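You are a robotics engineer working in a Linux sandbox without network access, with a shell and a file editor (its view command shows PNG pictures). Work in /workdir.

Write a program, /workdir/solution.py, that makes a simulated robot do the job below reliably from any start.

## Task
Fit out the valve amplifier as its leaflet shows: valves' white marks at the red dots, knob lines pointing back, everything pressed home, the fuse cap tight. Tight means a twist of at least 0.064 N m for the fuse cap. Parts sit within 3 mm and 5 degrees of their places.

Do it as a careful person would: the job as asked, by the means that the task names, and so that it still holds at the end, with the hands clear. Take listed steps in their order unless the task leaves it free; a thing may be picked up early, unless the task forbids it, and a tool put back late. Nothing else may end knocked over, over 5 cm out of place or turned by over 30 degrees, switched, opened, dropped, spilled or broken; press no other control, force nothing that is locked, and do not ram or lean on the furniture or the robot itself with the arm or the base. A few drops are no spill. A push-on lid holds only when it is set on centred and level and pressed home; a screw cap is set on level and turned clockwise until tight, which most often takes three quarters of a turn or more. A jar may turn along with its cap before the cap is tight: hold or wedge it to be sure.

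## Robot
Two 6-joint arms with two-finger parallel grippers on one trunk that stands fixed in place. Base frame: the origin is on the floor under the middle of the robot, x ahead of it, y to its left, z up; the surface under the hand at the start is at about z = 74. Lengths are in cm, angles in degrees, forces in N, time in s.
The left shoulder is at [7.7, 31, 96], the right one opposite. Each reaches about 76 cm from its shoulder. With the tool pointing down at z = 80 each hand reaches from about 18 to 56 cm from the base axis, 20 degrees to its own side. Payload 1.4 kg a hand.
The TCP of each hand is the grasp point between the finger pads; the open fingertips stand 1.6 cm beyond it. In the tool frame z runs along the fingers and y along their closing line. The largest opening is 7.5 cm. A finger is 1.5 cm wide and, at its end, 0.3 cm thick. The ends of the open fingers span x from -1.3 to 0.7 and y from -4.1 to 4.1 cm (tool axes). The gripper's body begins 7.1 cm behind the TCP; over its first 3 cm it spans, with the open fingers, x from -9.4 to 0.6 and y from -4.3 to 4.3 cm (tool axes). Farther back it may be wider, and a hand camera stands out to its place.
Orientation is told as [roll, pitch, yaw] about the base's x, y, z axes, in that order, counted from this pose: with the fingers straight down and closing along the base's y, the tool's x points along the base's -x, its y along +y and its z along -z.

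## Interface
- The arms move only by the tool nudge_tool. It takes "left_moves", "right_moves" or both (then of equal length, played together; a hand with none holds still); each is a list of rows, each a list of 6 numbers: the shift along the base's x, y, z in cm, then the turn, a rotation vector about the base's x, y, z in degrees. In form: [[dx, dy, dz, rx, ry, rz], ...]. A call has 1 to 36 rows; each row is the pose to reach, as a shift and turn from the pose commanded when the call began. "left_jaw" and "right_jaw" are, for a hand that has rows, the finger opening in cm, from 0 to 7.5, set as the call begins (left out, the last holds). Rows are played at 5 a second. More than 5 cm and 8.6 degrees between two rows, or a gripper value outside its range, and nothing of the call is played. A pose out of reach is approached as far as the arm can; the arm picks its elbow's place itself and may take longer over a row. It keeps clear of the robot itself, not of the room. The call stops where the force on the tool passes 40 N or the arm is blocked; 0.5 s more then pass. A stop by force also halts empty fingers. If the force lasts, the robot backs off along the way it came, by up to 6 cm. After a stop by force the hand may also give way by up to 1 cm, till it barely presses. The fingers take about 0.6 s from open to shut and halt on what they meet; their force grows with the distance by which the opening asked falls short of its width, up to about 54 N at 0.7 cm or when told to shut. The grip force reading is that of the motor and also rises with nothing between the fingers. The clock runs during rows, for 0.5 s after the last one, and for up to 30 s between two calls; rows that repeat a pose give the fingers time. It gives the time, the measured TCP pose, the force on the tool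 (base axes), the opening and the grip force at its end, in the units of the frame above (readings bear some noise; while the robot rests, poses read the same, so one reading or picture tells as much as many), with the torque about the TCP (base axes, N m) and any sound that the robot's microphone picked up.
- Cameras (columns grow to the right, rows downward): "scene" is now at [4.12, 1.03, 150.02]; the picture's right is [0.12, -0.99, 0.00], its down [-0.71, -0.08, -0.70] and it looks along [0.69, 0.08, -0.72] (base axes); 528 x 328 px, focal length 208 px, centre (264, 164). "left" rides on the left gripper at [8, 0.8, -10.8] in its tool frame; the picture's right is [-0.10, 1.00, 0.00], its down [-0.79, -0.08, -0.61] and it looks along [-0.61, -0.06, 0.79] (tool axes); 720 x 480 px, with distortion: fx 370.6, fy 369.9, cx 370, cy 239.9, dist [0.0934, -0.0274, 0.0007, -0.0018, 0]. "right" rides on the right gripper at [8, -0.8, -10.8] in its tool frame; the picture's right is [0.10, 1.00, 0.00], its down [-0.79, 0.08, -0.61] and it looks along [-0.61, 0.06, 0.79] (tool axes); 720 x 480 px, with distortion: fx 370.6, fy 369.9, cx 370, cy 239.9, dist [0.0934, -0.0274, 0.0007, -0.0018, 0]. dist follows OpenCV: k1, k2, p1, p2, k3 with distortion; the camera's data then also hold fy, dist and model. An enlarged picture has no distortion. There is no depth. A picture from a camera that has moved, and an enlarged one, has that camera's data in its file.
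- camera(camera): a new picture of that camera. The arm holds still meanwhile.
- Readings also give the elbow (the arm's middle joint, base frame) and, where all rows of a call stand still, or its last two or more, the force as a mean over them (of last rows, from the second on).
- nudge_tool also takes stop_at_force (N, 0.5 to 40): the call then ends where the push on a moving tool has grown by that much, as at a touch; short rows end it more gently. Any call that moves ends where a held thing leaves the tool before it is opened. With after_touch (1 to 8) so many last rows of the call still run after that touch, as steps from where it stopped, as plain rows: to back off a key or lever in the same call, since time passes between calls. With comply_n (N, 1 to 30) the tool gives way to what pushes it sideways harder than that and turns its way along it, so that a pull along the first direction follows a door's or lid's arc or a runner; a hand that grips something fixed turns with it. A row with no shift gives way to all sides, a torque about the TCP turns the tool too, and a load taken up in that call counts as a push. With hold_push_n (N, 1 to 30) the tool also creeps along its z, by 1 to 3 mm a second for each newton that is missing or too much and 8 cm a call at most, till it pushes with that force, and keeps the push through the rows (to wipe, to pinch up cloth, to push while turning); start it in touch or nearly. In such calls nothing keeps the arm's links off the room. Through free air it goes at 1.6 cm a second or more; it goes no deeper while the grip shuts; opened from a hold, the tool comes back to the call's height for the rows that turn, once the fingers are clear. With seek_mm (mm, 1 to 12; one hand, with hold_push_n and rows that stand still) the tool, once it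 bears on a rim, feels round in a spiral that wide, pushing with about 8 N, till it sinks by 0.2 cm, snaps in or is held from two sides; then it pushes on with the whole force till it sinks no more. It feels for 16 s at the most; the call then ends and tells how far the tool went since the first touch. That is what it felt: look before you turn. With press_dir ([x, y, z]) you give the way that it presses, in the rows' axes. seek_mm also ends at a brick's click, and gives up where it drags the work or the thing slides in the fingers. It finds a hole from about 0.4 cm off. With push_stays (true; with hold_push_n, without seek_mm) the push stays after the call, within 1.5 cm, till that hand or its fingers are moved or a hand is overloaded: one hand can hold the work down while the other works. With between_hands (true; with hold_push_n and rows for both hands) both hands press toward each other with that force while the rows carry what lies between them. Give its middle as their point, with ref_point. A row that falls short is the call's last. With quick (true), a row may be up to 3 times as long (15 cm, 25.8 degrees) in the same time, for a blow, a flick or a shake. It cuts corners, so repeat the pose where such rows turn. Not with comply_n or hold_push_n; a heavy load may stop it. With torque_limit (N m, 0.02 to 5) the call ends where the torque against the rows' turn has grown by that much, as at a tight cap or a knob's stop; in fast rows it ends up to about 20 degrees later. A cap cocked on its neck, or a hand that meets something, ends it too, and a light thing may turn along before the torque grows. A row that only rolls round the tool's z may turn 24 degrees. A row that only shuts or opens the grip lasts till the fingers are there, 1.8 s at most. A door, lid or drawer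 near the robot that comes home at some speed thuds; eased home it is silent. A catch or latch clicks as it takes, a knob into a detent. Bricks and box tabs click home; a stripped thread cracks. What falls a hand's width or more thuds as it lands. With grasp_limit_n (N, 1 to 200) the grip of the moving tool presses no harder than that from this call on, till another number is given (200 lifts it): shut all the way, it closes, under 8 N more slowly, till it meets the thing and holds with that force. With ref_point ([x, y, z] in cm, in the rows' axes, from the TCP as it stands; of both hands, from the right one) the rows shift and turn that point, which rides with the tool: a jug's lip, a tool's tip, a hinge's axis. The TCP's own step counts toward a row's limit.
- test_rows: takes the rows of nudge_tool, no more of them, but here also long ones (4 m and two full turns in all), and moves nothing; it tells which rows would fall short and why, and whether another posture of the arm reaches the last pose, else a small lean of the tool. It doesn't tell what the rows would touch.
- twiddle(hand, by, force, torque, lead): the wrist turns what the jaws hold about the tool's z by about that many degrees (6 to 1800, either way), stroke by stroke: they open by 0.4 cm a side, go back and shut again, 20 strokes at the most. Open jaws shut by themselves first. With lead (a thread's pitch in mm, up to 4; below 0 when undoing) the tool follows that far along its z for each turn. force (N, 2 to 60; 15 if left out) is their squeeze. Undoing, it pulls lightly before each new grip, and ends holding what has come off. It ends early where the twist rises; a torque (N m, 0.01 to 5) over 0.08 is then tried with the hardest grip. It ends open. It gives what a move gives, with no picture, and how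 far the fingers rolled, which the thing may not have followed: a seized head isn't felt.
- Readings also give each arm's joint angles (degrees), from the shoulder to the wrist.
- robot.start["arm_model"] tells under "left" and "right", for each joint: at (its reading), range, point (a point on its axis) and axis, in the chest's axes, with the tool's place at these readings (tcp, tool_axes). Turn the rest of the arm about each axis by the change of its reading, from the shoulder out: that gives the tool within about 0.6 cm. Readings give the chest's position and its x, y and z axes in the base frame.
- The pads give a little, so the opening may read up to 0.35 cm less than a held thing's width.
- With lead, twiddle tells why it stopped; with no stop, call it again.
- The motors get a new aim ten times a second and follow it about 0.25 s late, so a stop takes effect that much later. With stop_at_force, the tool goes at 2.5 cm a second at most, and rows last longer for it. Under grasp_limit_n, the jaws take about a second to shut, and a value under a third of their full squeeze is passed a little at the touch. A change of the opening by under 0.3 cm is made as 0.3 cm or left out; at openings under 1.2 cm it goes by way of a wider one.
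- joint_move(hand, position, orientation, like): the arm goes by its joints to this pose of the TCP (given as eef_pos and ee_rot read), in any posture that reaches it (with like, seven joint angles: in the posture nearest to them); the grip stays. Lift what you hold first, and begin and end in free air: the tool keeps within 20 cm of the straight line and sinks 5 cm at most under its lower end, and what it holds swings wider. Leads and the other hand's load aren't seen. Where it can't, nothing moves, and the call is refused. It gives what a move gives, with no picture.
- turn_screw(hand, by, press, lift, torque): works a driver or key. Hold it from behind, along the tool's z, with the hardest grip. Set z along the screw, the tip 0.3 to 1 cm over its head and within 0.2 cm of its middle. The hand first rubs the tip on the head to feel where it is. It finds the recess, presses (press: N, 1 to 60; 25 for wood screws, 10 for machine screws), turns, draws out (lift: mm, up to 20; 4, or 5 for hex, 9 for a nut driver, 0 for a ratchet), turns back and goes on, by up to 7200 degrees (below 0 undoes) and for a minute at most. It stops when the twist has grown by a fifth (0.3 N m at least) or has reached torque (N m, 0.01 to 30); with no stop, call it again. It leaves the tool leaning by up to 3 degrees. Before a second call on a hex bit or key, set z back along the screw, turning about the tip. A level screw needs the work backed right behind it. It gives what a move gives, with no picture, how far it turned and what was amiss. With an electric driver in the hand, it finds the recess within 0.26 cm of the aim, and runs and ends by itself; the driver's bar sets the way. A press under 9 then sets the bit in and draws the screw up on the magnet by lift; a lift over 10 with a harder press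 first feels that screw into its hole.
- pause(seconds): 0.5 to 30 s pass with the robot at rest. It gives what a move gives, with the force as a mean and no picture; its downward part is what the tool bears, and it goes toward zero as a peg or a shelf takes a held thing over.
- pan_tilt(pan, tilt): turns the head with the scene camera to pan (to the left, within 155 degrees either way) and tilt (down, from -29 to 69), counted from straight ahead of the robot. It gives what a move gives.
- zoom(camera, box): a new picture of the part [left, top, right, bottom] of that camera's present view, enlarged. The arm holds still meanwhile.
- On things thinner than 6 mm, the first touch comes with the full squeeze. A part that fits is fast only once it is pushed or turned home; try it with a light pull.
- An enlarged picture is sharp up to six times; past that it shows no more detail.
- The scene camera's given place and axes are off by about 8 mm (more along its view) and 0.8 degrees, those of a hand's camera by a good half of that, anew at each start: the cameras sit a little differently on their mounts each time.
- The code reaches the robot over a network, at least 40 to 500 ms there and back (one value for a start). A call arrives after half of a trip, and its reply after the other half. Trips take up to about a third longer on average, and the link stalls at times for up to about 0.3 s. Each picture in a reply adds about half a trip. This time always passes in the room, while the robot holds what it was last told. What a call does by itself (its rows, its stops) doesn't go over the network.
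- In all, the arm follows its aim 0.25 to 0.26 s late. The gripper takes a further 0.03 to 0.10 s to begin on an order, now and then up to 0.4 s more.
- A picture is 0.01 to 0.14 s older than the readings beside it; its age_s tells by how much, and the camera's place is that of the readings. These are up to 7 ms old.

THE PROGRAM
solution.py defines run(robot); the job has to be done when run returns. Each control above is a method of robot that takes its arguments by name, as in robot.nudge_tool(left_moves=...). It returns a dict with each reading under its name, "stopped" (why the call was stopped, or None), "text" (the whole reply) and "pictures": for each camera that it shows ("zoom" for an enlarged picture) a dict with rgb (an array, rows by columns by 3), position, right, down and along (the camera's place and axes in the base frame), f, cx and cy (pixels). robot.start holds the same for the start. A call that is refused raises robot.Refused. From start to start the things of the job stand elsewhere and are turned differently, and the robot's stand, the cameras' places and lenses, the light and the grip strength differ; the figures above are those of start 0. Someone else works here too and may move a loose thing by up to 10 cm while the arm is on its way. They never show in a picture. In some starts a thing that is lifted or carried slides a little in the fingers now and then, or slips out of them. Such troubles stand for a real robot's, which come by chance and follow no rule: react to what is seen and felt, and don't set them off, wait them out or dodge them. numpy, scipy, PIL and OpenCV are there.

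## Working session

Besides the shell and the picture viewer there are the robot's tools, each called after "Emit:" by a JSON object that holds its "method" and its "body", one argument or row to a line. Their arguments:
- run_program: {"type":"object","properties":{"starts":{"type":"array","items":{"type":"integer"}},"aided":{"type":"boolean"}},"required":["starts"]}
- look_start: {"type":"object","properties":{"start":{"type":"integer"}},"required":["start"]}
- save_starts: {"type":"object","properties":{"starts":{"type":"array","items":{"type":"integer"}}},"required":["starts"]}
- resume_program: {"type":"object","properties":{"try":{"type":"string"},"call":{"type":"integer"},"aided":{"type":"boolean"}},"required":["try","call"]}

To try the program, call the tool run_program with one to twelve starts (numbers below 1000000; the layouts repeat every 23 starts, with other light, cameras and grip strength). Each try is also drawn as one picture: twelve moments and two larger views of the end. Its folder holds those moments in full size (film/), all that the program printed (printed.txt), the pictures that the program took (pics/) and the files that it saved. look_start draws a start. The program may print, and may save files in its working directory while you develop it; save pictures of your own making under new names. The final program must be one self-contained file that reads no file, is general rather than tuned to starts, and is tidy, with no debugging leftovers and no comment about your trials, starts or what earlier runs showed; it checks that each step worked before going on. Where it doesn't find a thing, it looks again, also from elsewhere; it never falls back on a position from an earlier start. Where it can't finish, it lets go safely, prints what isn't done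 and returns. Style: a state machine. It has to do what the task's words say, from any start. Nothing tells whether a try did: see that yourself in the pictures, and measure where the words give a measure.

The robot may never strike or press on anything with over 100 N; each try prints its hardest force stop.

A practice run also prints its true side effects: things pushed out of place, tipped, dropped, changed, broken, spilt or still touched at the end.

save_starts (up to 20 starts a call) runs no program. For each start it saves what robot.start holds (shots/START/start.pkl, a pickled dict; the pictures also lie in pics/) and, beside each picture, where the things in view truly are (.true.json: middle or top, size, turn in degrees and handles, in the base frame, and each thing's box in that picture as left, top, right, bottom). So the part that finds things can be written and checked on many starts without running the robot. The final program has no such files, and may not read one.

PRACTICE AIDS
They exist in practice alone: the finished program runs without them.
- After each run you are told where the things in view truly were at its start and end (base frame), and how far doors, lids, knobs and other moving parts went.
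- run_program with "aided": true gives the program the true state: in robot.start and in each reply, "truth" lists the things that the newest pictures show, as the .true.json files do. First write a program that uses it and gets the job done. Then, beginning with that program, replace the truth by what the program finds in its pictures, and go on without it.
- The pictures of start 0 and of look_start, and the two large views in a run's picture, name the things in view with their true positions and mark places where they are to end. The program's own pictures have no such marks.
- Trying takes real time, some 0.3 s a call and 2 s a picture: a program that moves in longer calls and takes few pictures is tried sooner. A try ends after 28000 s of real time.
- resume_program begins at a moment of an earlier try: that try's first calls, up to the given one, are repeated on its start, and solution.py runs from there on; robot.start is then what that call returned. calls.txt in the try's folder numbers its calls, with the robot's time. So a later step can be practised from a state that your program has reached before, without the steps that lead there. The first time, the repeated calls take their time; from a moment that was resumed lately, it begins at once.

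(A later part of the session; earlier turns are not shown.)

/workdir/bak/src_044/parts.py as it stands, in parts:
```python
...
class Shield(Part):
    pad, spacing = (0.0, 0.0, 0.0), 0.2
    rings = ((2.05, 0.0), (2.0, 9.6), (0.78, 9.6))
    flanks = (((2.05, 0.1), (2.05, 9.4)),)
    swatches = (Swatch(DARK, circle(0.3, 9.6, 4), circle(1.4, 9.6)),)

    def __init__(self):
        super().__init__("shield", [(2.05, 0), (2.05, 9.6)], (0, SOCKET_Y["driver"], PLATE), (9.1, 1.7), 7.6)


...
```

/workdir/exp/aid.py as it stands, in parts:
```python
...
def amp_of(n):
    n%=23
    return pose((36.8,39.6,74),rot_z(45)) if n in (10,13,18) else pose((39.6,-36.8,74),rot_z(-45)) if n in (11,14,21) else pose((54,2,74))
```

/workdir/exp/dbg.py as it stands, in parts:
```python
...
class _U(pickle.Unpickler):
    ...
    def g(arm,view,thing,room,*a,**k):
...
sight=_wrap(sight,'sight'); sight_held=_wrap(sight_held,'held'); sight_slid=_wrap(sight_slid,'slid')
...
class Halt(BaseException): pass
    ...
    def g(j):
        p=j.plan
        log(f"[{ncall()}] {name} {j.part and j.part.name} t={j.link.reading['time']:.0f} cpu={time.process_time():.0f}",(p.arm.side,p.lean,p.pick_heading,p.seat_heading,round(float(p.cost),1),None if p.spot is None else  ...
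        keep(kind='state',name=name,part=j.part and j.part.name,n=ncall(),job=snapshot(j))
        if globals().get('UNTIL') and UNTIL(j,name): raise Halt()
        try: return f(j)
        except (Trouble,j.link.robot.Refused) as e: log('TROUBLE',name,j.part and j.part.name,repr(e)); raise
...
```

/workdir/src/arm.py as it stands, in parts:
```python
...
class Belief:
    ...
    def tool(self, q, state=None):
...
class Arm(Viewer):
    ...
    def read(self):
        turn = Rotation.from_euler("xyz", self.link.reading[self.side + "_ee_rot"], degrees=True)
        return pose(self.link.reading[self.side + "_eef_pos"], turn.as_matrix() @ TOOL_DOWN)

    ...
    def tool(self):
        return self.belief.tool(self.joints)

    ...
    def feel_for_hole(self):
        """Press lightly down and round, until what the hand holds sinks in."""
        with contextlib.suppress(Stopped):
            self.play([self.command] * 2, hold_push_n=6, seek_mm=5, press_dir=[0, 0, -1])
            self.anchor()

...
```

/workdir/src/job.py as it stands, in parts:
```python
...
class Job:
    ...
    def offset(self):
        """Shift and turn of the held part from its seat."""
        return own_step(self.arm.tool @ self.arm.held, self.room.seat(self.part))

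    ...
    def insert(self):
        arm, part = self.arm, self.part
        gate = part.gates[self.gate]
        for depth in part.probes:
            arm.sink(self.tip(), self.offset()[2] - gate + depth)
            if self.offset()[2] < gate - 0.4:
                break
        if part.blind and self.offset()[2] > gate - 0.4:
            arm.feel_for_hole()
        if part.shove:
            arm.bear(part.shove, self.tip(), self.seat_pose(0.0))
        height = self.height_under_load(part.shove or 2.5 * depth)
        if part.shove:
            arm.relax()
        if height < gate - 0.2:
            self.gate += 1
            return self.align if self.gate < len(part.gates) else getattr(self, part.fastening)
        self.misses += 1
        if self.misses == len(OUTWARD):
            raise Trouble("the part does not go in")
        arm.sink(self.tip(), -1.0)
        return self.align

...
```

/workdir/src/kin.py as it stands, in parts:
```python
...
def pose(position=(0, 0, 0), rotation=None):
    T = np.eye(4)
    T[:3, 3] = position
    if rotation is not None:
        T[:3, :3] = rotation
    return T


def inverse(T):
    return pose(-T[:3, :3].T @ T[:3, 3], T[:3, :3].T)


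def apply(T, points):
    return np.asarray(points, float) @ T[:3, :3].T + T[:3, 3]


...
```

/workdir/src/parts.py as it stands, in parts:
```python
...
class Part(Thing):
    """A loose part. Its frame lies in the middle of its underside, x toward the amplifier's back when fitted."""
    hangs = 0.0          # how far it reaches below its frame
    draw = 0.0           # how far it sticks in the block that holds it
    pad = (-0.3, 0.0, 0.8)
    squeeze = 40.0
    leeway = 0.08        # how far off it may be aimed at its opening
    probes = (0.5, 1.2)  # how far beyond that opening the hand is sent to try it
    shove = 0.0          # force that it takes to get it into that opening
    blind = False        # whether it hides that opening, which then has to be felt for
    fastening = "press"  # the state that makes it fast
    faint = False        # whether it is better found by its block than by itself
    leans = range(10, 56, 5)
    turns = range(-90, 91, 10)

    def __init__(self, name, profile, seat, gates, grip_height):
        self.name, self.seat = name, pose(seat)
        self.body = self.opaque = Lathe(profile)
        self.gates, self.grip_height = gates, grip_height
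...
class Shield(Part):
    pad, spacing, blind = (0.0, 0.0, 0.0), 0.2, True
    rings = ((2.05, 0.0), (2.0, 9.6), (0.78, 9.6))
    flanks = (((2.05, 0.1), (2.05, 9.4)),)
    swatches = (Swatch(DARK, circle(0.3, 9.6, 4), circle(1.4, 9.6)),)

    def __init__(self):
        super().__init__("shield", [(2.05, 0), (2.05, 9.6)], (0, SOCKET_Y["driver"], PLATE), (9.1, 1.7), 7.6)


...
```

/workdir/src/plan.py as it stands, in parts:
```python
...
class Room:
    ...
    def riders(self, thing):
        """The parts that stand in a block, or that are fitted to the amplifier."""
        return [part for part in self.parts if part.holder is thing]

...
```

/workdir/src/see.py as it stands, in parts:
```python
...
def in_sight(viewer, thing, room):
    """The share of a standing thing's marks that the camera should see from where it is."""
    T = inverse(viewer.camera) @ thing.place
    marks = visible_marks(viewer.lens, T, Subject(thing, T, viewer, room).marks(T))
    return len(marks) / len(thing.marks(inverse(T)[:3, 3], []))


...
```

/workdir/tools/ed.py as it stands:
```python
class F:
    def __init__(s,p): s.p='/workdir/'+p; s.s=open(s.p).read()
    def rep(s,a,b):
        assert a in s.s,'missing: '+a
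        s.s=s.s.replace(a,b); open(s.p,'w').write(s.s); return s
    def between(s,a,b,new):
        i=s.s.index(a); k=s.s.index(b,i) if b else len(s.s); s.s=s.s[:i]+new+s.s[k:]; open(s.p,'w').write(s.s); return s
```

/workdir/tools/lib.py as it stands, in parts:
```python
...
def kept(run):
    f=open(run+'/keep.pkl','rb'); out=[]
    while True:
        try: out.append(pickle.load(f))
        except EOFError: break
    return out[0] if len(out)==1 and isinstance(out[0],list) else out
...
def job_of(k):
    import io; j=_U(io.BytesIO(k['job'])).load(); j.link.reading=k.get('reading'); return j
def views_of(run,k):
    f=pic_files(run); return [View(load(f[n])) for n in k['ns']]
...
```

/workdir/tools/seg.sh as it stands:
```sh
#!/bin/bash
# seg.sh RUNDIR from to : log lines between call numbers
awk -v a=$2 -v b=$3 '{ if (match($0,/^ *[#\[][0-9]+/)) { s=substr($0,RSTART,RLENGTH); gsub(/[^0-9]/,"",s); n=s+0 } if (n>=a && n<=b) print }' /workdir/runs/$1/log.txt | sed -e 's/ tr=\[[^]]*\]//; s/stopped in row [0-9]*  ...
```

```bash
cd /workdir && W=230 tools/seg.sh 047_start100 0 285
```

```text
[263] insert shield 
 #264 nudge7 off=[-0.2 0.01 1.62 0.2 0.26 -0.11] Fz=3 Mz=0.02 o=3.96/35.9 T(53.7, 10.5, 85.7)/10/0 
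 #265 nudge7 off=[-0.02 0.04 1.57 0.18 0.16 -0.01] Fz=4 Mz=0.04 o=3.96/36.5 T(53.9, 10.4, 85.7)/10/0 
 #266 nudge2 off=[ 0.79 -0.55 1.51 -2.96 -9.51 0.13] Fz=7 Mz=0.06 o=3.91/33.3 T(53.5, 10.5, 85.7)/15/1 the left tool went since the first touch: [-0.41, 0.02, -0.01] stops so far: 6
 #267 joint0 off=[ 0.98 -0.54 1.77 -2.88 -10.02 0.25] Fz=-0 Mz=0.02 o=3.91/33.2 T(53.5, 10.5, 85.7)/15/1 
 #268 height 1.86 read 1.77 at 3.0 N T(53.5, 10.5, 85.7)/15/1
 #269 nudge7 off=[ 1.07 -0.41 2.46 -3.17 -10.49 0.35] Fz=-1 Mz=0.02 o=3.91/32.7 T(53.5, 10.5, 86.3)/15/2 
[269] align shield 
 #270 nudge7 off=[ 0.71 -0.08 2.5 -0.46 -1.25 0.29] Fz=-1 Mz=-0.02 o=3.91/33.0 T(54.0, 10.6, 86.7)/15/8 
 #271 nudge1 off=[ 0.61 -0.07 2.57 -0.49 -0.94 0.23] Fz=-1 Mz=0.02 o=3.91/33.1 T(54.0, 10.6, 86.7)/15/7 
 #272 nudge1 off=[ 0.5 -0.16 2.56 -0.62 -0.62 -0.09] Fz=-0 Mz=0.04 o=3.89/32.5 T(54.0, 10.6, 86.7)/15/7 
 #273 nudge1 off=[ 0.48 -0.21 2.56 -0.62 -0.62 -0.19] Fz=-1 Mz=0.05 o=3.89/33.2 T(54.0, 10.6, 86.7)/15/7 
 #274 sight amplifier 0.57/14 dtool=[ 0.06 -0.03 0.08 -0.06 -0.18 -0.03] off=[ 0.57 -0.25 2.64 -0.68 -0.79 -0.23] 0.2s
 #274 slid shield 0.97/87 dheld=[-0.81 0.34 0.1 2.45 8.28 0.05] off=[-0.24 0.1 2.73 1.79 7.49 -0.21] 1.4s
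 #275 held shield 0.97/58 dheld=[-0.33 0.01 -0.01 0.01 -0.42 -0.03] off=[-0.57 0.11 2.76 1.79 7.06 -0.25] 0.0s
 #276 nudge2 off=[-0.5 0.17 1.96 0.05 0.89 0.12] Fz=-1 Mz=-0.03 o=3.89/33.0 T(53.5, 10.9, 85.9)/15/1 
 #277 nudge1 off=[-0.04 0.06 2.13 -0.17 -0.29 -0.17] Fz=-1 Mz=0.02 o=3.89/32.7 T(53.8, 10.8, 86.0)/15/1 
[278] insert shield 
 #279 nudge6 off=[-0.17 0.15 1.15 0.17 0.42 -0.04] Fz=0 Mz=0.03 o=3.89/32.5 T(53.7, 10.8, 85.2)/15/0 
 #280 height 1.10 read 1.15 at 1.25 N T(53.7, 10.8, 85.2)/15/0
[280] press shield 
 #281 nudge6 off=[-0.71 0.34 0.12 0.42 1.4 0.02] Fz=1 Mz=0.0 o=3.89/32.4 T(53.5, 10.9, 84.2)/16/4 the arm was blocked
 #282 joint0 off=[-0.67 0.3 0.2 0.48 1.29 -0. ] Fz=-0 Mz=-0.04 o=3.89/32.4 T(53.5, 10.9, 84.2)/16/4 
 #283 nudge2 off=[-0.67 0.31 0.21 0.48 1.29 -0. ] Fz=1 Mz=-0.03 o=3.89/31.8 T(53.5, 10.9, 84.2)/16/4 
 #284 nudge2 off=[-0.66 0.33 0.2 0.48 1.29 -0. ] Fz=1 Mz=-0.07 o=3.89/31.8 T(53.5, 10.9, 84.2)/16/4 
 #285 sight amplifier 0.86/22 dtool=[ 0.08 -0.11 0.08 -0.16 -0.25 -0.13] off=[-0.54 0.21 0.27 0.32 1.03 -0.14] 0.2s
 #285 slid shield 0.87/137 dheld=[0. 0. 0. 0. 0. 0.] off=[-0.54 0.21 0.27 0.32 1.03 -0.14] 0.0s
```

```bash
cd /workdir && cat > /tmp/e.py <<'EOF'
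exec(open('/workdir/tools/ed.py').read())
F('src/job.py').rep('''        if part.blind and self.offset()[2] > gate - 0.4:
            arm.feel_for_hole()
''','')
F('src/parts.py').rep('''    blind = False        # whether it hides that opening, which then has to be felt for
''','').rep("pad, spacing, blind = (0.0, 0.0, 0.0), 0.2, True","pad, spacing = (0.0, 0.0, 0.0), 0.2")
EOF
python3 /tmp/e.py
cat > /tmp/t.py <<'EOF'
exec(open('/workdir/tools/lib.py').read())
for run in sorted(glob.glob('runs/04[45]_start*')):
    n=int(run.split('start')[1]); A=amp_of(n)@pose((-.2,.1,0)); K=kept(run); seen=0; state=None
    for k in K:
        if k['kind']=='state': state=k
        if k['kind']=='sight' and k['name']=='amplifier' and state['part']=='shield' and state['name']=='align':
            j=job_of(k); arm=j.arm; room=j.room; v=views_of(run,k)[-1]
            t=[t for t in k['reading'].get('truth') or [] if t['name']=='valve shield']
            if not t or seen==(j.gate+1): continue
            seen=j.gate+1
            true=apply(inverse(A),t[0]['centre'])
            def err(): return (apply(inverse(room.amplifier.place)@arm.tool@arm.held,(0,0,4.8))-true)
            e0=err(); s0=in_sight(arm,room.amplifier,room); f=sight(arm,v,room.amplifier,room); e1=err(); out=''
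            for p in room.riders(room.amplifier):
                s=in_sight(arm,p,room)
                if s>0.15: g=sight(arm,v,p,room); out+=' %s %.2f %.2f/%d'%(p.name[-3:],s,g.support,g.count)
            print(run[14:],j.gate,j.plan.lean,e0,'amp %.2f %.2f/%d'%(s0,f.support,f.count),e1,out,err())
EOF
python3 /tmp/t.py
```

```text
105 0 25 [ 0.09  0.1  -0.06] amp 0.05 0.80/15 [ 0.03  0.04 -0.09]  ier 0.68 0.63/262 t R 0.79 0.65/314 t L 0.72 0.66/277 ver 0.37 0.78/136 [ 0.08  0.08 -0.04]
105 1 25 [-0.02  0.03 -0.07] amp 0.13 0.82/33 [ 0.05 -0.01 -0.02]  ier 0.27 0.71/109 t R 0.96 0.65/389 t L 0.97 0.64/387 ver 0.96 0.15/365 [-0.02  0.05 -0.06]
106 0 25 [ 0.02 -0.08 -0.02] amp 0.01 0.00/3 [ 0.02 -0.08 -0.02]  t R 0.33 0.77/138 t L 0.43 0.74/172 ver 0.31 0.80/112 [-0.1   0.03 -0.09]
106 1 25 [ 0.07 -0.05  0.  ] amp 0.12 0.93/30 [ 0.01 -0.07  0.09]  t R 0.85 0.69/344 t L 0.96 0.67/387 ver 0.96 0.17/364 [-0.06  0.    0.05]
80 0 35 [ 0.01  0.08 -0.04] amp 0.00 0.00/0 [ 0.01  0.08 -0.04]  t L 0.19 0.83/74 [ 0.05  0.17 -0.04]
80 1 35 [0.08 0.01 0.  ] amp 0.06 0.79/14 [ 0.04  0.07 -0.01]  t R 0.42 0.60/175 t L 0.85 0.59/343 ver 0.95 0.20/353 [ 0.02  0.13 -0.02]
97 0 45 [0.1  0.19 0.03] amp 0.00 0.00/0 [0.1  0.19 0.03]  ier 0.20 0.71/75 t R 0.31 0.77/127 t L 0.26 0.85/105 [-0.01  0.18  0.05]
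97 1 45 [0.01 0.25 0.04] amp 0.10 0.70/25 [-0.29  0.1  -0.08]  ier 0.35 0.71/137 t R 0.93 0.65/404 t L 0.94 0.67/396 ver 0.87 0.14/339 [-0.11  0.19  0.01]
100 0 40 [-0.02  0.15 -0.02] amp 0.00 0.00/0 [-0.02  0.15 -0.02]  t R 0.28 0.82/110 t L 0.23 0.76/91 [-0.03  0.22  0.07]
100 1 40 [ 0.16  0.32 -0.06] amp 0.07 0.47/22 [ 0.16  0.33 -0.06]  t R 0.91 0.66/401 t L 0.92 0.67/377 ver 0.72 0.11/268 [ 0.09  0.16 -0.03]
101 0 40 [ 0.1  -0.08 -0.  ] amp 0.00 0.00/0 [ 0.1  -0.08 -0.  ]  ier 0.26 0.56/90 t R 0.38 0.71/149 t L 0.27 0.75/111 [0.04 0.06 0.  ]
101 1 40 [ 0.11  0.07 -0.03] amp 0.11 0.70/28 [0.08 0.05 0.02]  ier 0.35 0.73/149 t R 0.93 0.61/403 t L 0.94 0.64/397 ver 0.92 0.16/358 [ 0.02  0.1  -0.05]
104 0 40 [ 0.06 -0.1  -0.03] amp 0.00 0.00/0 [ 0.06 -0.1  -0.03]  ier 0.18 0.53/68 t R 0.30 0.78/120 t L 0.26 0.73/102 [-0.03  0.13  0.03]
104 1 40 [0.21 0.02 0.06] amp 0.10 0.75/25 [0.14 0.12 0.12]  ier 0.33 0.67/134 t R 0.93 0.60/404 t L 0.94 0.62/393 ver 0.84 0.20/331 [0.06 0.15 0.05]
107 0 45 [ 0.11  0.04 -0.05] amp 0.00 0.00/0 [ 0.11  0.04 -0.05]  ier 0.22 0.56/83 t R 0.36 0.71/146 t L 0.28 0.76/109 [-0.02  0.17  0.05]
107 1 45 [ 0.12  0.02 -0.  ] amp 0.10 0.80/24 [0.09 0.05 0.07]  ier 0.31 0.68/133 t R 0.93 0.60/403 t L 0.93 0.58/400 ver 0.87 0.20/351 [0.03 0.09 0.  ]
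108 0 35 [0.04 0.15 0.15] amp 0.01 0.00/3 [0.03 0.15 0.15]  ier 0.28 0.70/122 t R 0.66 0.70/268 t L 0.42 0.75/163 [-0.07  0.17  0.1 ]
108 1 35 [-0.01  0.07  0.09] amp 0.12 0.80/29 [-0.02  0.05  0.06]  ier 0.22 0.83/95 t R 0.94 0.68/403 t L 0.94 0.64/391 ver 0.94 0.25/359 [-0.07  0.08 -0.01]
98 0 35 [0.18 0.2  0.13] amp 0.01 0.00/2 [0.18 0.2  0.13]  ier 0.27 0.63/147 t R 0.60 0.69/242 t L 0.40 0.67/154 [-0.01  0.11  0.05]
98 1 35 [0.05 0.31 0.03] amp 0.12 0.79/29 [ 0.03  0.06 -0.02]  ier 0.29 0.76/125 t R 0.94 0.68/397 t L 0.94 0.64/392 ver 0.94 0.13/359 [-0.03  0.11 -0.07]
```

```bash
cd /workdir && ls && wc -l src/*.py
```

```text
__pycache__
b.sh
bak
exp
mk.sh
pics
runs
shots
solution.py
src
start0
tools
view
   324 src/arm.py
   155 src/find.py
   462 src/job.py
   154 src/kin.py
     2 src/main.py
    60 src/model.py
   255 src/parts.py
   269 src/plan.py
   147 src/see.py
   368 src/vision.py
  2196 total
```

```bash
cd /workdir && cat src/job.py
```

```text
# ----------------------------------------------------------------- the job

FLEX = 0.03    # cm that the readings sink for each newton of push, beyond what the hand truly does
HOVER = 0.5    # cm between a held part and the opening that it is aimed at
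OUTWARD = (-0.04, -0.15, 0.05, -0.25, -0.08, 0.12)    # cm by which the tries at an opening are aimed away from the arm
THREAD, PITCH = 0.3, 0.15    # cm that the fuse cap sinks on its thread: in all, and in one turn
TIGHT = 0.13   # N m by which a tight cap's twist stands over that of a running one
PUSHES = ((25, 0), (23, 2), (32, 0), (25, 3.5), (37, 0), (37, 0))    # N of each press, and degrees by which it rocks
FOLDED = (0.0, 102.0, 78.0, 90.0, 0.0)    # joint angles of a parked arm, from the shoulder on
PATIENCE = 7   # setbacks with one part after which the job is given up


class Job:
    """The state machine: each state is a method that returns the next one."""

    def __init__(self, robot):
        self.link = Link(robot)
        self.head, self.arms = Head(self.link), [Arm(self.link, side) for side in ("left", "right")]
        self.room = Room()
        self.oriented = set()
        self.coverage = self.part = self.arm = self.plan = self.origin = self.sweep = None
        self.gate = self.misses = self.setbacks = 0
        self.turned, self.twists = 0.0, []

    def run(self):
        state = self.prepare
        for _ in range(3000):
            try:
                state = state()
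            except (Trouble, self.link.robot.Refused) as trouble:
                print(f"{self.part.name if self.part else 'at the outset'}: {trouble}")
                self.setbacks += 1
                state = self.recover if self.setbacks <= PATIENCE + 3 else None
            if state is None:
                break
        left = [part.name for part in self.room.parts if part.holder is not self.room.amplifier]
        print("Not fitted: " + ", ".join(left) if left else "All parts are fitted.")

    # ---- moves and looks that the states share

    def travel(self, arm, goal, jaw=None):
        skin = Gripper(max(arm.opening, jaw or 0)).skin()
        carried = self.part if arm.held is not None else None
        if carried is not None:
            skin = np.r_[skin, apply(arm.held, carried.skin())]
        route = plan_route(arm, goal, skin, self.room.solids(without=carried))
        if route is None:
            raise Trouble("there is no free way")
        arm.glide(route, rest=1, jaw=jaw)

    def park(self, arm, work):
        """Fold the arm and swing it aside, away from the place of work."""
        heading = bearing(work[:3, 3] - arm.kinematics.foot) + (65 if arm.side == "left" else -65)
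        goal = arm.belief.tool(np.r_[arm.kinematics.side * np.clip(heading, -120, 120), FOLDED])
        if np.linalg.norm(difference(goal, arm.tool)[:3]) > 6:
            self.travel(arm, goal)

    def overlook(self, work, zone):
        """The head's view of a zone round a place of work, with the arms out of the way."""
        for arm in self.arms:
            self.park(arm, work)
        self.head.face(work[:3, 3])
        return Outlook(self.head, self.head.close_up(apply(work, zone.corners()), 0.0), self.room)

    def take_up(self, arm):
        """Make this the working arm; on first use it looks at the amplifier to learn where its hand truly is."""
        self.arm, amplifier = arm, self.room.amplifier
        for each in self.arms:
            each.anchor()
        self.park(self.arms[arm is self.arms[0]], amplifier.place)
        seen = 2 * (arm in self.oriented)
        for distance, lean, turn in ((34, 10, 0), (22, 25, 0), (28, 15, 30), (28, 15, -30)):
            if seen < 2:
                _, goal = plan_view(self.room, [arm], apply(amplifier.place, (-3, 0, PLATE)), distance, turn, lean)
                if goal is not None:
                    self.travel(arm, goal, jaw=7.5)
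                    seen += sight(arm, arm.picture(), amplifier, self.room).support > GOOD
        if not seen:
            raise Trouble("the hand camera does not find the amplifier")
        self.oriented.add(arm)

    def go_and_view(self, arms, point, distance, turn, lean):
        """Bring one of the arms' cameras to where it sees a point; tell whether one can."""
        arm, goal = plan_view(self.room, arms, point, distance, turn, lean)
        if arm is not None:
            self.take_up(arm)
            self.travel(arm, goal, jaw=7.5)
        return arm is not None

    def glance(self):
        """A picture of the working hand; the amplifier in it, if any, tells where the hand is."""
        view = self.arm.picture()
        if in_sight(self.arm, self.room.amplifier, self.room) > 0.15:
            sight(self.arm, view, self.room.amplifier, self.room)
        return view

    def grasp_pose(self, back=0.0):
        plan = self.plan
        return self.part.place @ self.part.hold(plan.pick_heading, plan.lean, back + SHALLOW * (plan.spot is not None))

    def seat_pose(self, height, turn=0.0):
        """The tool's pose that holds the part this high over its seat."""
        return self.room.seat(self.part) @ pose((0, 0, height), rot_z(turn)) @ inverse(self.arm.held)

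    def resting_place(self):
        """Where the held part may be stood: on its plan's spot, or else where the hand took it from."""
        joints, held = self.origin
        return self.arm.belief.tool(joints) @ held if self.plan.spot is None else self.plan.spot

    def offset(self):
        """Shift and turn of the held part from its seat."""
        return own_step(self.arm.tool @ self.arm.held, self.room.seat(self.part))

    def heading(self):
        """The hand's heading, counted from that of the part's seat."""
        return bearing((inverse(self.room.seat(self.part)) @ self.arm.tool)[:3, 1]) - 90

    def tip(self):
        """The lowest point of the held part, in the tool's frame."""
        return apply(self.arm.held, (0, 0, -self.part.hangs))

    def holding(self):
        """Whether the fingers are on the part, which may have slid to where it is thinner."""
        width = self.part.width
        return min(width - 0.45, 0.6 * width) < self.arm.opening < 2 * self.part.body.radius + 0.25

    def look_at_part(self):
        arm, part, guide, view = self.arm, self.part, self.part.guide, self.glance()
        within = inverse(guide.place) @ part.place
        if in_sight(arm, guide, self.room) > 0.25 and sight(arm, view, guide, self.room).support < GOOD:
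            raise Trouble("it is not where it was")
        part.place = guide.place @ within

    def look_at_held(self, view):
        """Find the part in the hand, and measure in an enlarged picture how it sits there."""
        arm, part = self.arm, self.part
        if not self.holding():
            raise Trouble("it is not in the hand")
        sight_slid(arm, view, part, self.room)
        part.place = arm.tool @ arm.held
        close_up = arm.close_up(apply(part.place, [(0, 0, -part.hangs), (0, 0, min(part.body.top, 3.2))]), 1.5)
        return sight_held(arm, close_up, part, self.room).support > GOOD

    def look_at_seat(self, closely):
        """Measure the amplifier and, when looking closely, the held part too."""
        arm, view = self.arm, self.arm.picture()
        self.part.place = arm.tool @ arm.held
        found = sight(arm, view, self.room.amplifier, self.room).support > GOOD
        return (not closely or self.look_at_held(view)) and found

    def height_under_load(self, force):
        """How high the held part is over its seat while the hand presses on it."""
        arm, part = self.arm, self.part
        part.place = arm.tool @ arm.held
        fit = sight_bent(arm, arm.picture(), self.room, force)
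        if fit.support < GOOD:
            return self.offset()[2] + FLEX * force
        return (inverse(arm.mount @ fit.T @ part.seat) @ arm.held)[2, 3]

    def draw_out(self):
        """Take the held part up off its seat, pulling harder where it sticks."""
        arm, clear = self.arm, self.part.gates[0] + 3.0
        for pull in (0.0, 15.0, 28.0):
            if self.offset()[2] < clear - 1.5:
                arm.bear(-pull, self.tip(), self.seat_pose(0.0))
                arm.line(shifted(arm.tool, UP * max(clear - self.offset()[2], 0.0)), step=0.4)

    def let_go(self):
        """Open the fingers and take them up and off the part."""
        arm, part = self.arm, self.part
        part.place = arm.tool @ arm.held
        arm.grip(part.width + 0.8)
        arm.held = self.sweep = None
        arm.line(shifted(arm.tool, UP * (part.body.top - part.grip_height + 3.0)), step=0.8)

    # ---- states

    def prepare(self):
        for arm in self.arms:
            if not calibrate_mount(arm, arm.lens):
                calibrate_mount(arm, arm.picture())
        return self.find_amplifier

    def find_amplifier(self):
        amplifier, ahead = self.room.amplifier, self.link.reading["head pan, tilt"][0]
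        wide, near = Box((-35, -55, 0), (35, 55, 0)), Box((-20, -25, 0), (20, 25, 0))
        for pan in (0, 25, -25, 60, -60, 0):
            work = pose(rotation=rot_z(ahead + pan)) @ pose((54, 0, TABLE))
            guesses = self.overlook(work, wide).guesses(amplifier, work, wide)
            finding = self.overlook(guesses[0], near).find(amplifier, guesses[0], near) if guesses else None
            if finding is not None:
                self.room.place_amplifier(finding.place)
                self.head.error, self.head.doubt = inverse(self.head.lens.pose) @ finding.place @ inverse(finding.fit.T), 0.2
                return self.survey
        raise Trouble("the amplifier is not to be seen")

    def survey(self):
        """Look the table over with the head; what has left its place is looked for anew."""
        room, amplifier = self.room, self.room.amplifier
        outlook = self.overlook(amplifier.place, ZONE)
        finding = outlook.measure(amplifier, amplifier.place, outlook.close_up(amplifier, [amplifier.place]), 0.3)
        if finding.fit.support < GOOD:
            return self.find_amplifier
        if np.linalg.norm(difference(finding.place, amplifier.place) * (1, 1, 1, 0, 0, 0.25)) > 0.6:
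            room.place_amplifier(finding.place)
        if self.arm is not None and self.arm.held is not None:
            return self.carry
        for thing in room.standing():
            if thing.place is not None and thing.likeness > 0.4 and outlook.likeness_in_place(thing) < 0.5 * thing.likeness:
                room.forget(thing)
        outlook.look_for(room.missing())
        for thing in room.standing():
            thing.likeness = 0.0 if thing.place is None else outlook.likeness_in_place(thing)
        self.coverage = Coverage(room)
        self.coverage.note(outlook)
        return self.search

    def search(self):
        """Look for what is still missing with a hand camera, each time where least has been seen."""
        if not self.room.missing() or self.coverage.looks > 14:
            return self.choose
        if self.go_and_view(self.arms, self.coverage.next_spot(), 30, 0, 0):
            outlook = Outlook(self.arm, self.glance(), self.room)
            outlook.look_for(self.room.missing())
            self.coverage.note(outlook)
        return self.search

    def choose(self):
        """Take the leaflet's next part in hand, and settle the arm and the hold for it."""
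        part = self.part = next(part for part in self.room.parts if part.holder is not self.room.amplifier)
        if part.place is None:
            raise Trouble("it is not to be found")
        if part.badge and not part.turn_seen:
            return self.inspect
        self.plan = Planner(self.room, self.arms, part).best()
        if self.plan is None:
            raise Trouble("no hold reaches both the part and its seat")
        known = self.plan.arm in self.oriented
        self.take_up(self.plan.arm)
        return self.approach if known else self.choose

    def inspect(self):
        """Look at the part from one side after another until its stripe shows."""
        part = self.part
        ahead = own_step(part.place, self.room.amplifier.place)[5]
        for turn in (-35, 35, -70, 70, 0, -130, 130):
            if self.go_and_view(self.arms, apply(part.place, UP), 22, ahead + turn, 20):
                outlook = Outlook(self.arm, self.glance(), self.room)
                if part.holder is None:
                    outlook.look_for([part])
                else:
                    outlook.fill(part.holder)
                if part.turn_seen:
                    return self.choose
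        raise Trouble("its stripe is not to be seen")

    def approach(self):
        arm, part, planned = self.arm, self.part, self.part.place
        self.travel(arm, self.grasp_pose(part.standoff + 3), jaw=part.width + SLACK)
        arm.belief.aim_at(part.guide)
        self.look_at_part()
        return self.choose if part.badge and abs(own_step(part.place, planned)[5]) > 10 else self.reach

    def reach(self):
        arm = self.arm
        for back, step, within in ((0.6 * self.part.standoff, 0.8, 0.2), (0.0, 0.3, 0.1)):
            arm.line(self.grasp_pose(back), step=step)
            arm.settle(self.grasp_pose(back), self.part.pad, within)
            self.look_at_part()
        arm.settle(self.grasp_pose(), self.part.pad, 0.1)
        return self.grasp

    def grasp(self):
        arm, part = self.arm, self.part
        arm.grip(0, rows=8, grasp_limit_n=part.squeeze)
        if not -0.45 < arm.opening - part.width < 0.25:
            raise Trouble("the fingers did not close on it")
        arm.belief.aim_at(None)
        self.link.sounds.clear()
        arm.held = inverse(arm.tool) @ part.place @ pose(rotation=rot_z(self.plan.pick_heading - self.plan.seat_heading))
        self.origin = arm.joints, arm.held.copy()
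        arm.held[1, 3] -= apply(arm.held, (0, 0, part.grip_height))[1]
        return self.lift

    def lift(self):
        arm, start = self.arm, self.arm.tool
        if self.plan.spot is not None:
            arm.line(start @ pose((0, 0, -7)), step=0.5)
            return self.set_aside
        arm.line(shifted(start, UP * (self.part.draw + 1.0)), step=0.3)
        arm.line(shifted(start, UP * 5.0))
        return self.carry

    def set_aside(self):
        """Stand the held part down, feeling round for the hole where it came out of one."""
        arm, part = self.arm, self.part
        self.travel(arm, shifted(self.resting_place() @ inverse(arm.held), UP * (part.draw + 3.0)))
        self.look_at_held(self.glance())
        spot = self.resting_place()
        hover = shifted(spot @ inverse(arm.held), part.draw * UP + HOVER * arm.arc(self.tip()))
        arm.line(hover, step=0.6)
        arm.settle(hover, self.tip(), 0.1)
        arm.sink(self.tip(), HOVER + 0.2)
        if part.draw:
            arm.feel_for_hole()
        arm.relax()
        self.let_go()
        part.place, part.likeness = pose(np.r_[part.place[:2, 3], spot[2, 3]], rot_z(bearing(part.place[:3, 0]))), 0.0
        return self.survey if self.setbacks < PATIENCE else self.finish

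    def carry(self):
        self.gate = self.misses = 0
        self.travel(self.arm, self.seat_pose(self.part.gates[0] + 3.0))
        if not self.look_at_held(self.glance()):
            raise Trouble("it is not to be seen between the fingers")
        return self.align

    def align(self):
        """Hover where the shoulder alone would lower the part into its next opening."""
        arm, part = self.arm, self.part
        gate, arc = part.gates[self.gate], arm.arc(self.tip())
        aside = OUTWARD[self.misses] * unit((part.place[:3, 3] - arm.kinematics.foot) * (1, 1, 0))
        arm.line(shifted(self.seat_pose(gate), aside + (HOVER + 0.3) * arc), step=0.6)
        for look in range(5):
            arm.settle(shifted(self.seat_pose(gate), aside + HOVER * arc), self.tip(), 0.07, 3, arc)
            if self.look_at_seat(closely=look == 0):
                miss = apply(arm.tool, self.tip()) - apply(self.seat_pose(gate), self.tip()) - aside
                if np.linalg.norm(miss - miss[2] * arc) < part.leeway:
                    break
        return self.insert

    def insert(self):
        arm, part = self.arm, self.part
        gate = part.gates[self.gate]
        for depth in part.probes:
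            arm.sink(self.tip(), self.offset()[2] - gate + depth)
            if self.offset()[2] < gate - 0.4:
                break
        if part.shove:
            arm.bear(part.shove, self.tip(), self.seat_pose(0.0))
        height = self.height_under_load(part.shove or 2.5 * depth)
        if part.shove:
            arm.relax()
        if height < gate - 0.2:
            self.gate += 1
            return self.align if self.gate < len(part.gates) else getattr(self, part.fastening)
        self.misses += 1
        if self.misses == len(OUTWARD):
            raise Trouble("the part does not go in")
        arm.sink(self.tip(), -1.0)
        return self.align

    def press(self):
        """Press ever harder, and rock, until the part snaps home; in the end its height alone has to tell."""
        for force, rock in PUSHES:
            self.arm.bear(force, self.tip(), self.seat_pose(0.0), rock)
            self.arm.relax()
            if self.link.snapped():
                return self.release
            seen = self.look_at_seat(closely=True)
        if seen and self.setbacks >= 3 and self.offset()[2] < 0.2:
            return self.release
        raise Trouble("it does not go home")

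    def lower(self):
        """Take the fuse as far down its bore as the fingers can; it slides the rest of the way."""
        self.arm.line(self.seat_pose(0.55), step=0.25)
        if self.height_under_load(2.0) > 1.1:
            raise Trouble("the fuse sticks in its holder")
        self.arm.relax()
        return self.release

    def set_on(self):
        """Bring the cap down on the start of its thread."""
        self.arm.sink(self.tip(), self.offset()[2] + 0.5)
        if self.height_under_load(3.0) > THREAD + 0.2:
            raise Trouble("the cap does not reach its thread")
        self.turned, self.twists = 0.0, []
        self.sweep = plan_sweep(self.room, self.arm, self.part, self.plan)
        return self.screw

    def screw(self):
        """One clockwise stroke. On a tight cap the fingers slip, and the twist stays high."""
        arm, seat = self.arm, self.room.seat(self.part)
        start, stroke = inverse(seat) @ arm.tool, self.heading() - self.sweep[0]
        path = [seat @ pose(rotation=rot_z(-turn)) @ start for turn in np.linspace(0, stroke, 2 + int(stroke / 4))[1:]]
        arm.follow(path, push=2.5, point=self.tip(), rest=2)
        self.turned += stroke
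        self.twists.append(self.link.reading[arm.side + "_torque"][2])
        arm.relax()
        if len(self.twists) > 4 and min(self.twists[-2:]) > np.median(self.twists[:-2]) + TIGHT:
            return self.release
        if self.turned > 1300:
            raise Trouble("the cap does not get tight")
        return self.regrip

    def regrip(self):
        arm, part, seat = self.arm, self.part, self.room.seat(self.part)
        rise = max(THREAD - PITCH * self.turned / 360, 0.0) + 0.1
        arm.grip(part.width + 1.0)
        low, high = self.heading(), self.sweep[1]
        path = [seat @ pose((0, 0, rise)) @ part.hold(heading, self.plan.lean)
                for heading in np.linspace(low, high, 2 + int(abs(high - low) / 6))]
        arm.follow(path[1:])
        sight(arm, arm.picture(), self.room.amplifier, self.room)
        arm.settle(path[-1], part.pad, 0.1, 3)
        arm.relax()
        arm.grip(0, rows=5, grasp_limit_n=part.squeeze)
        if not self.holding():
            raise Trouble("the fingers did not close on it")
        arm.held = inverse(arm.tool) @ seat @ pose((0, 0, rise - 0.1))
        return self.screw

    def release(self):
        self.let_go()
        return self.check

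    def check(self):
        """See, from another side if need be, that the part has stayed on its seat."""
        arm, part, seat = self.arm, self.part, self.room.seat(self.part)
        part.place = seat
        for turn in (None, 0, 40, -40):
            if turn is None or self.go_and_view([arm], apply(seat, UP), 20, turn, 25):
                fit, off = sight_seated(arm, self.glance(), part, self.room)
                if self.link.snapped() or fit.support > GOOD and abs(off[2]) < 0.25:
                    part.holder, self.setbacks = self.room.amplifier, 0
                    return self.finish if part is self.room.parts[-1] else self.survey
        raise Trouble("it is not on its seat")

    def recover(self):
        """Get clear after a setback; then try again, with the part still in hand or by looking for it anew."""
        arm, part, again = self.arm, self.part, self.setbacks < PATIENCE
        for each in self.arms:
            each.anchor()
            each.belief.aim_at(None)
        if self.sweep is not None:
            if again:
                return self.regrip
            self.let_go()
        elif arm is not None and arm.held is not None and self.holding():
            if self.link.snapped():
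                return self.release
            if np.linalg.norm(self.offset()[:2]) < 2:
                self.draw_out()
            keep = part.holder is not None or self.setbacks % 3 and self.plan.spot is None
            return self.survey if again and keep else self.set_aside
        elif part is not None and part.holder is not self.room.amplifier:
            if arm is not None and part.place is not None and np.linalg.norm(arm.tool[:3, 3] - part.place[:3, 3]) < part.standoff + part.body.top:
                arm.grip(max(arm.opening, part.width + SLACK))
                arm.line(arm.tool @ pose((0, 0, -part.standoff)), step=0.8)
            if arm is not None:
                arm.held = None
            self.room.forget(part)
        if not again:
            return self.finish
        return self.survey if self.room.amplifier.place is not None else self.find_amplifier

    def finish(self):
        """Take the hands clear."""
        if self.room.amplifier.place is not None:
            for arm in self.arms:
                self.park(arm, self.room.amplifier.place)
```

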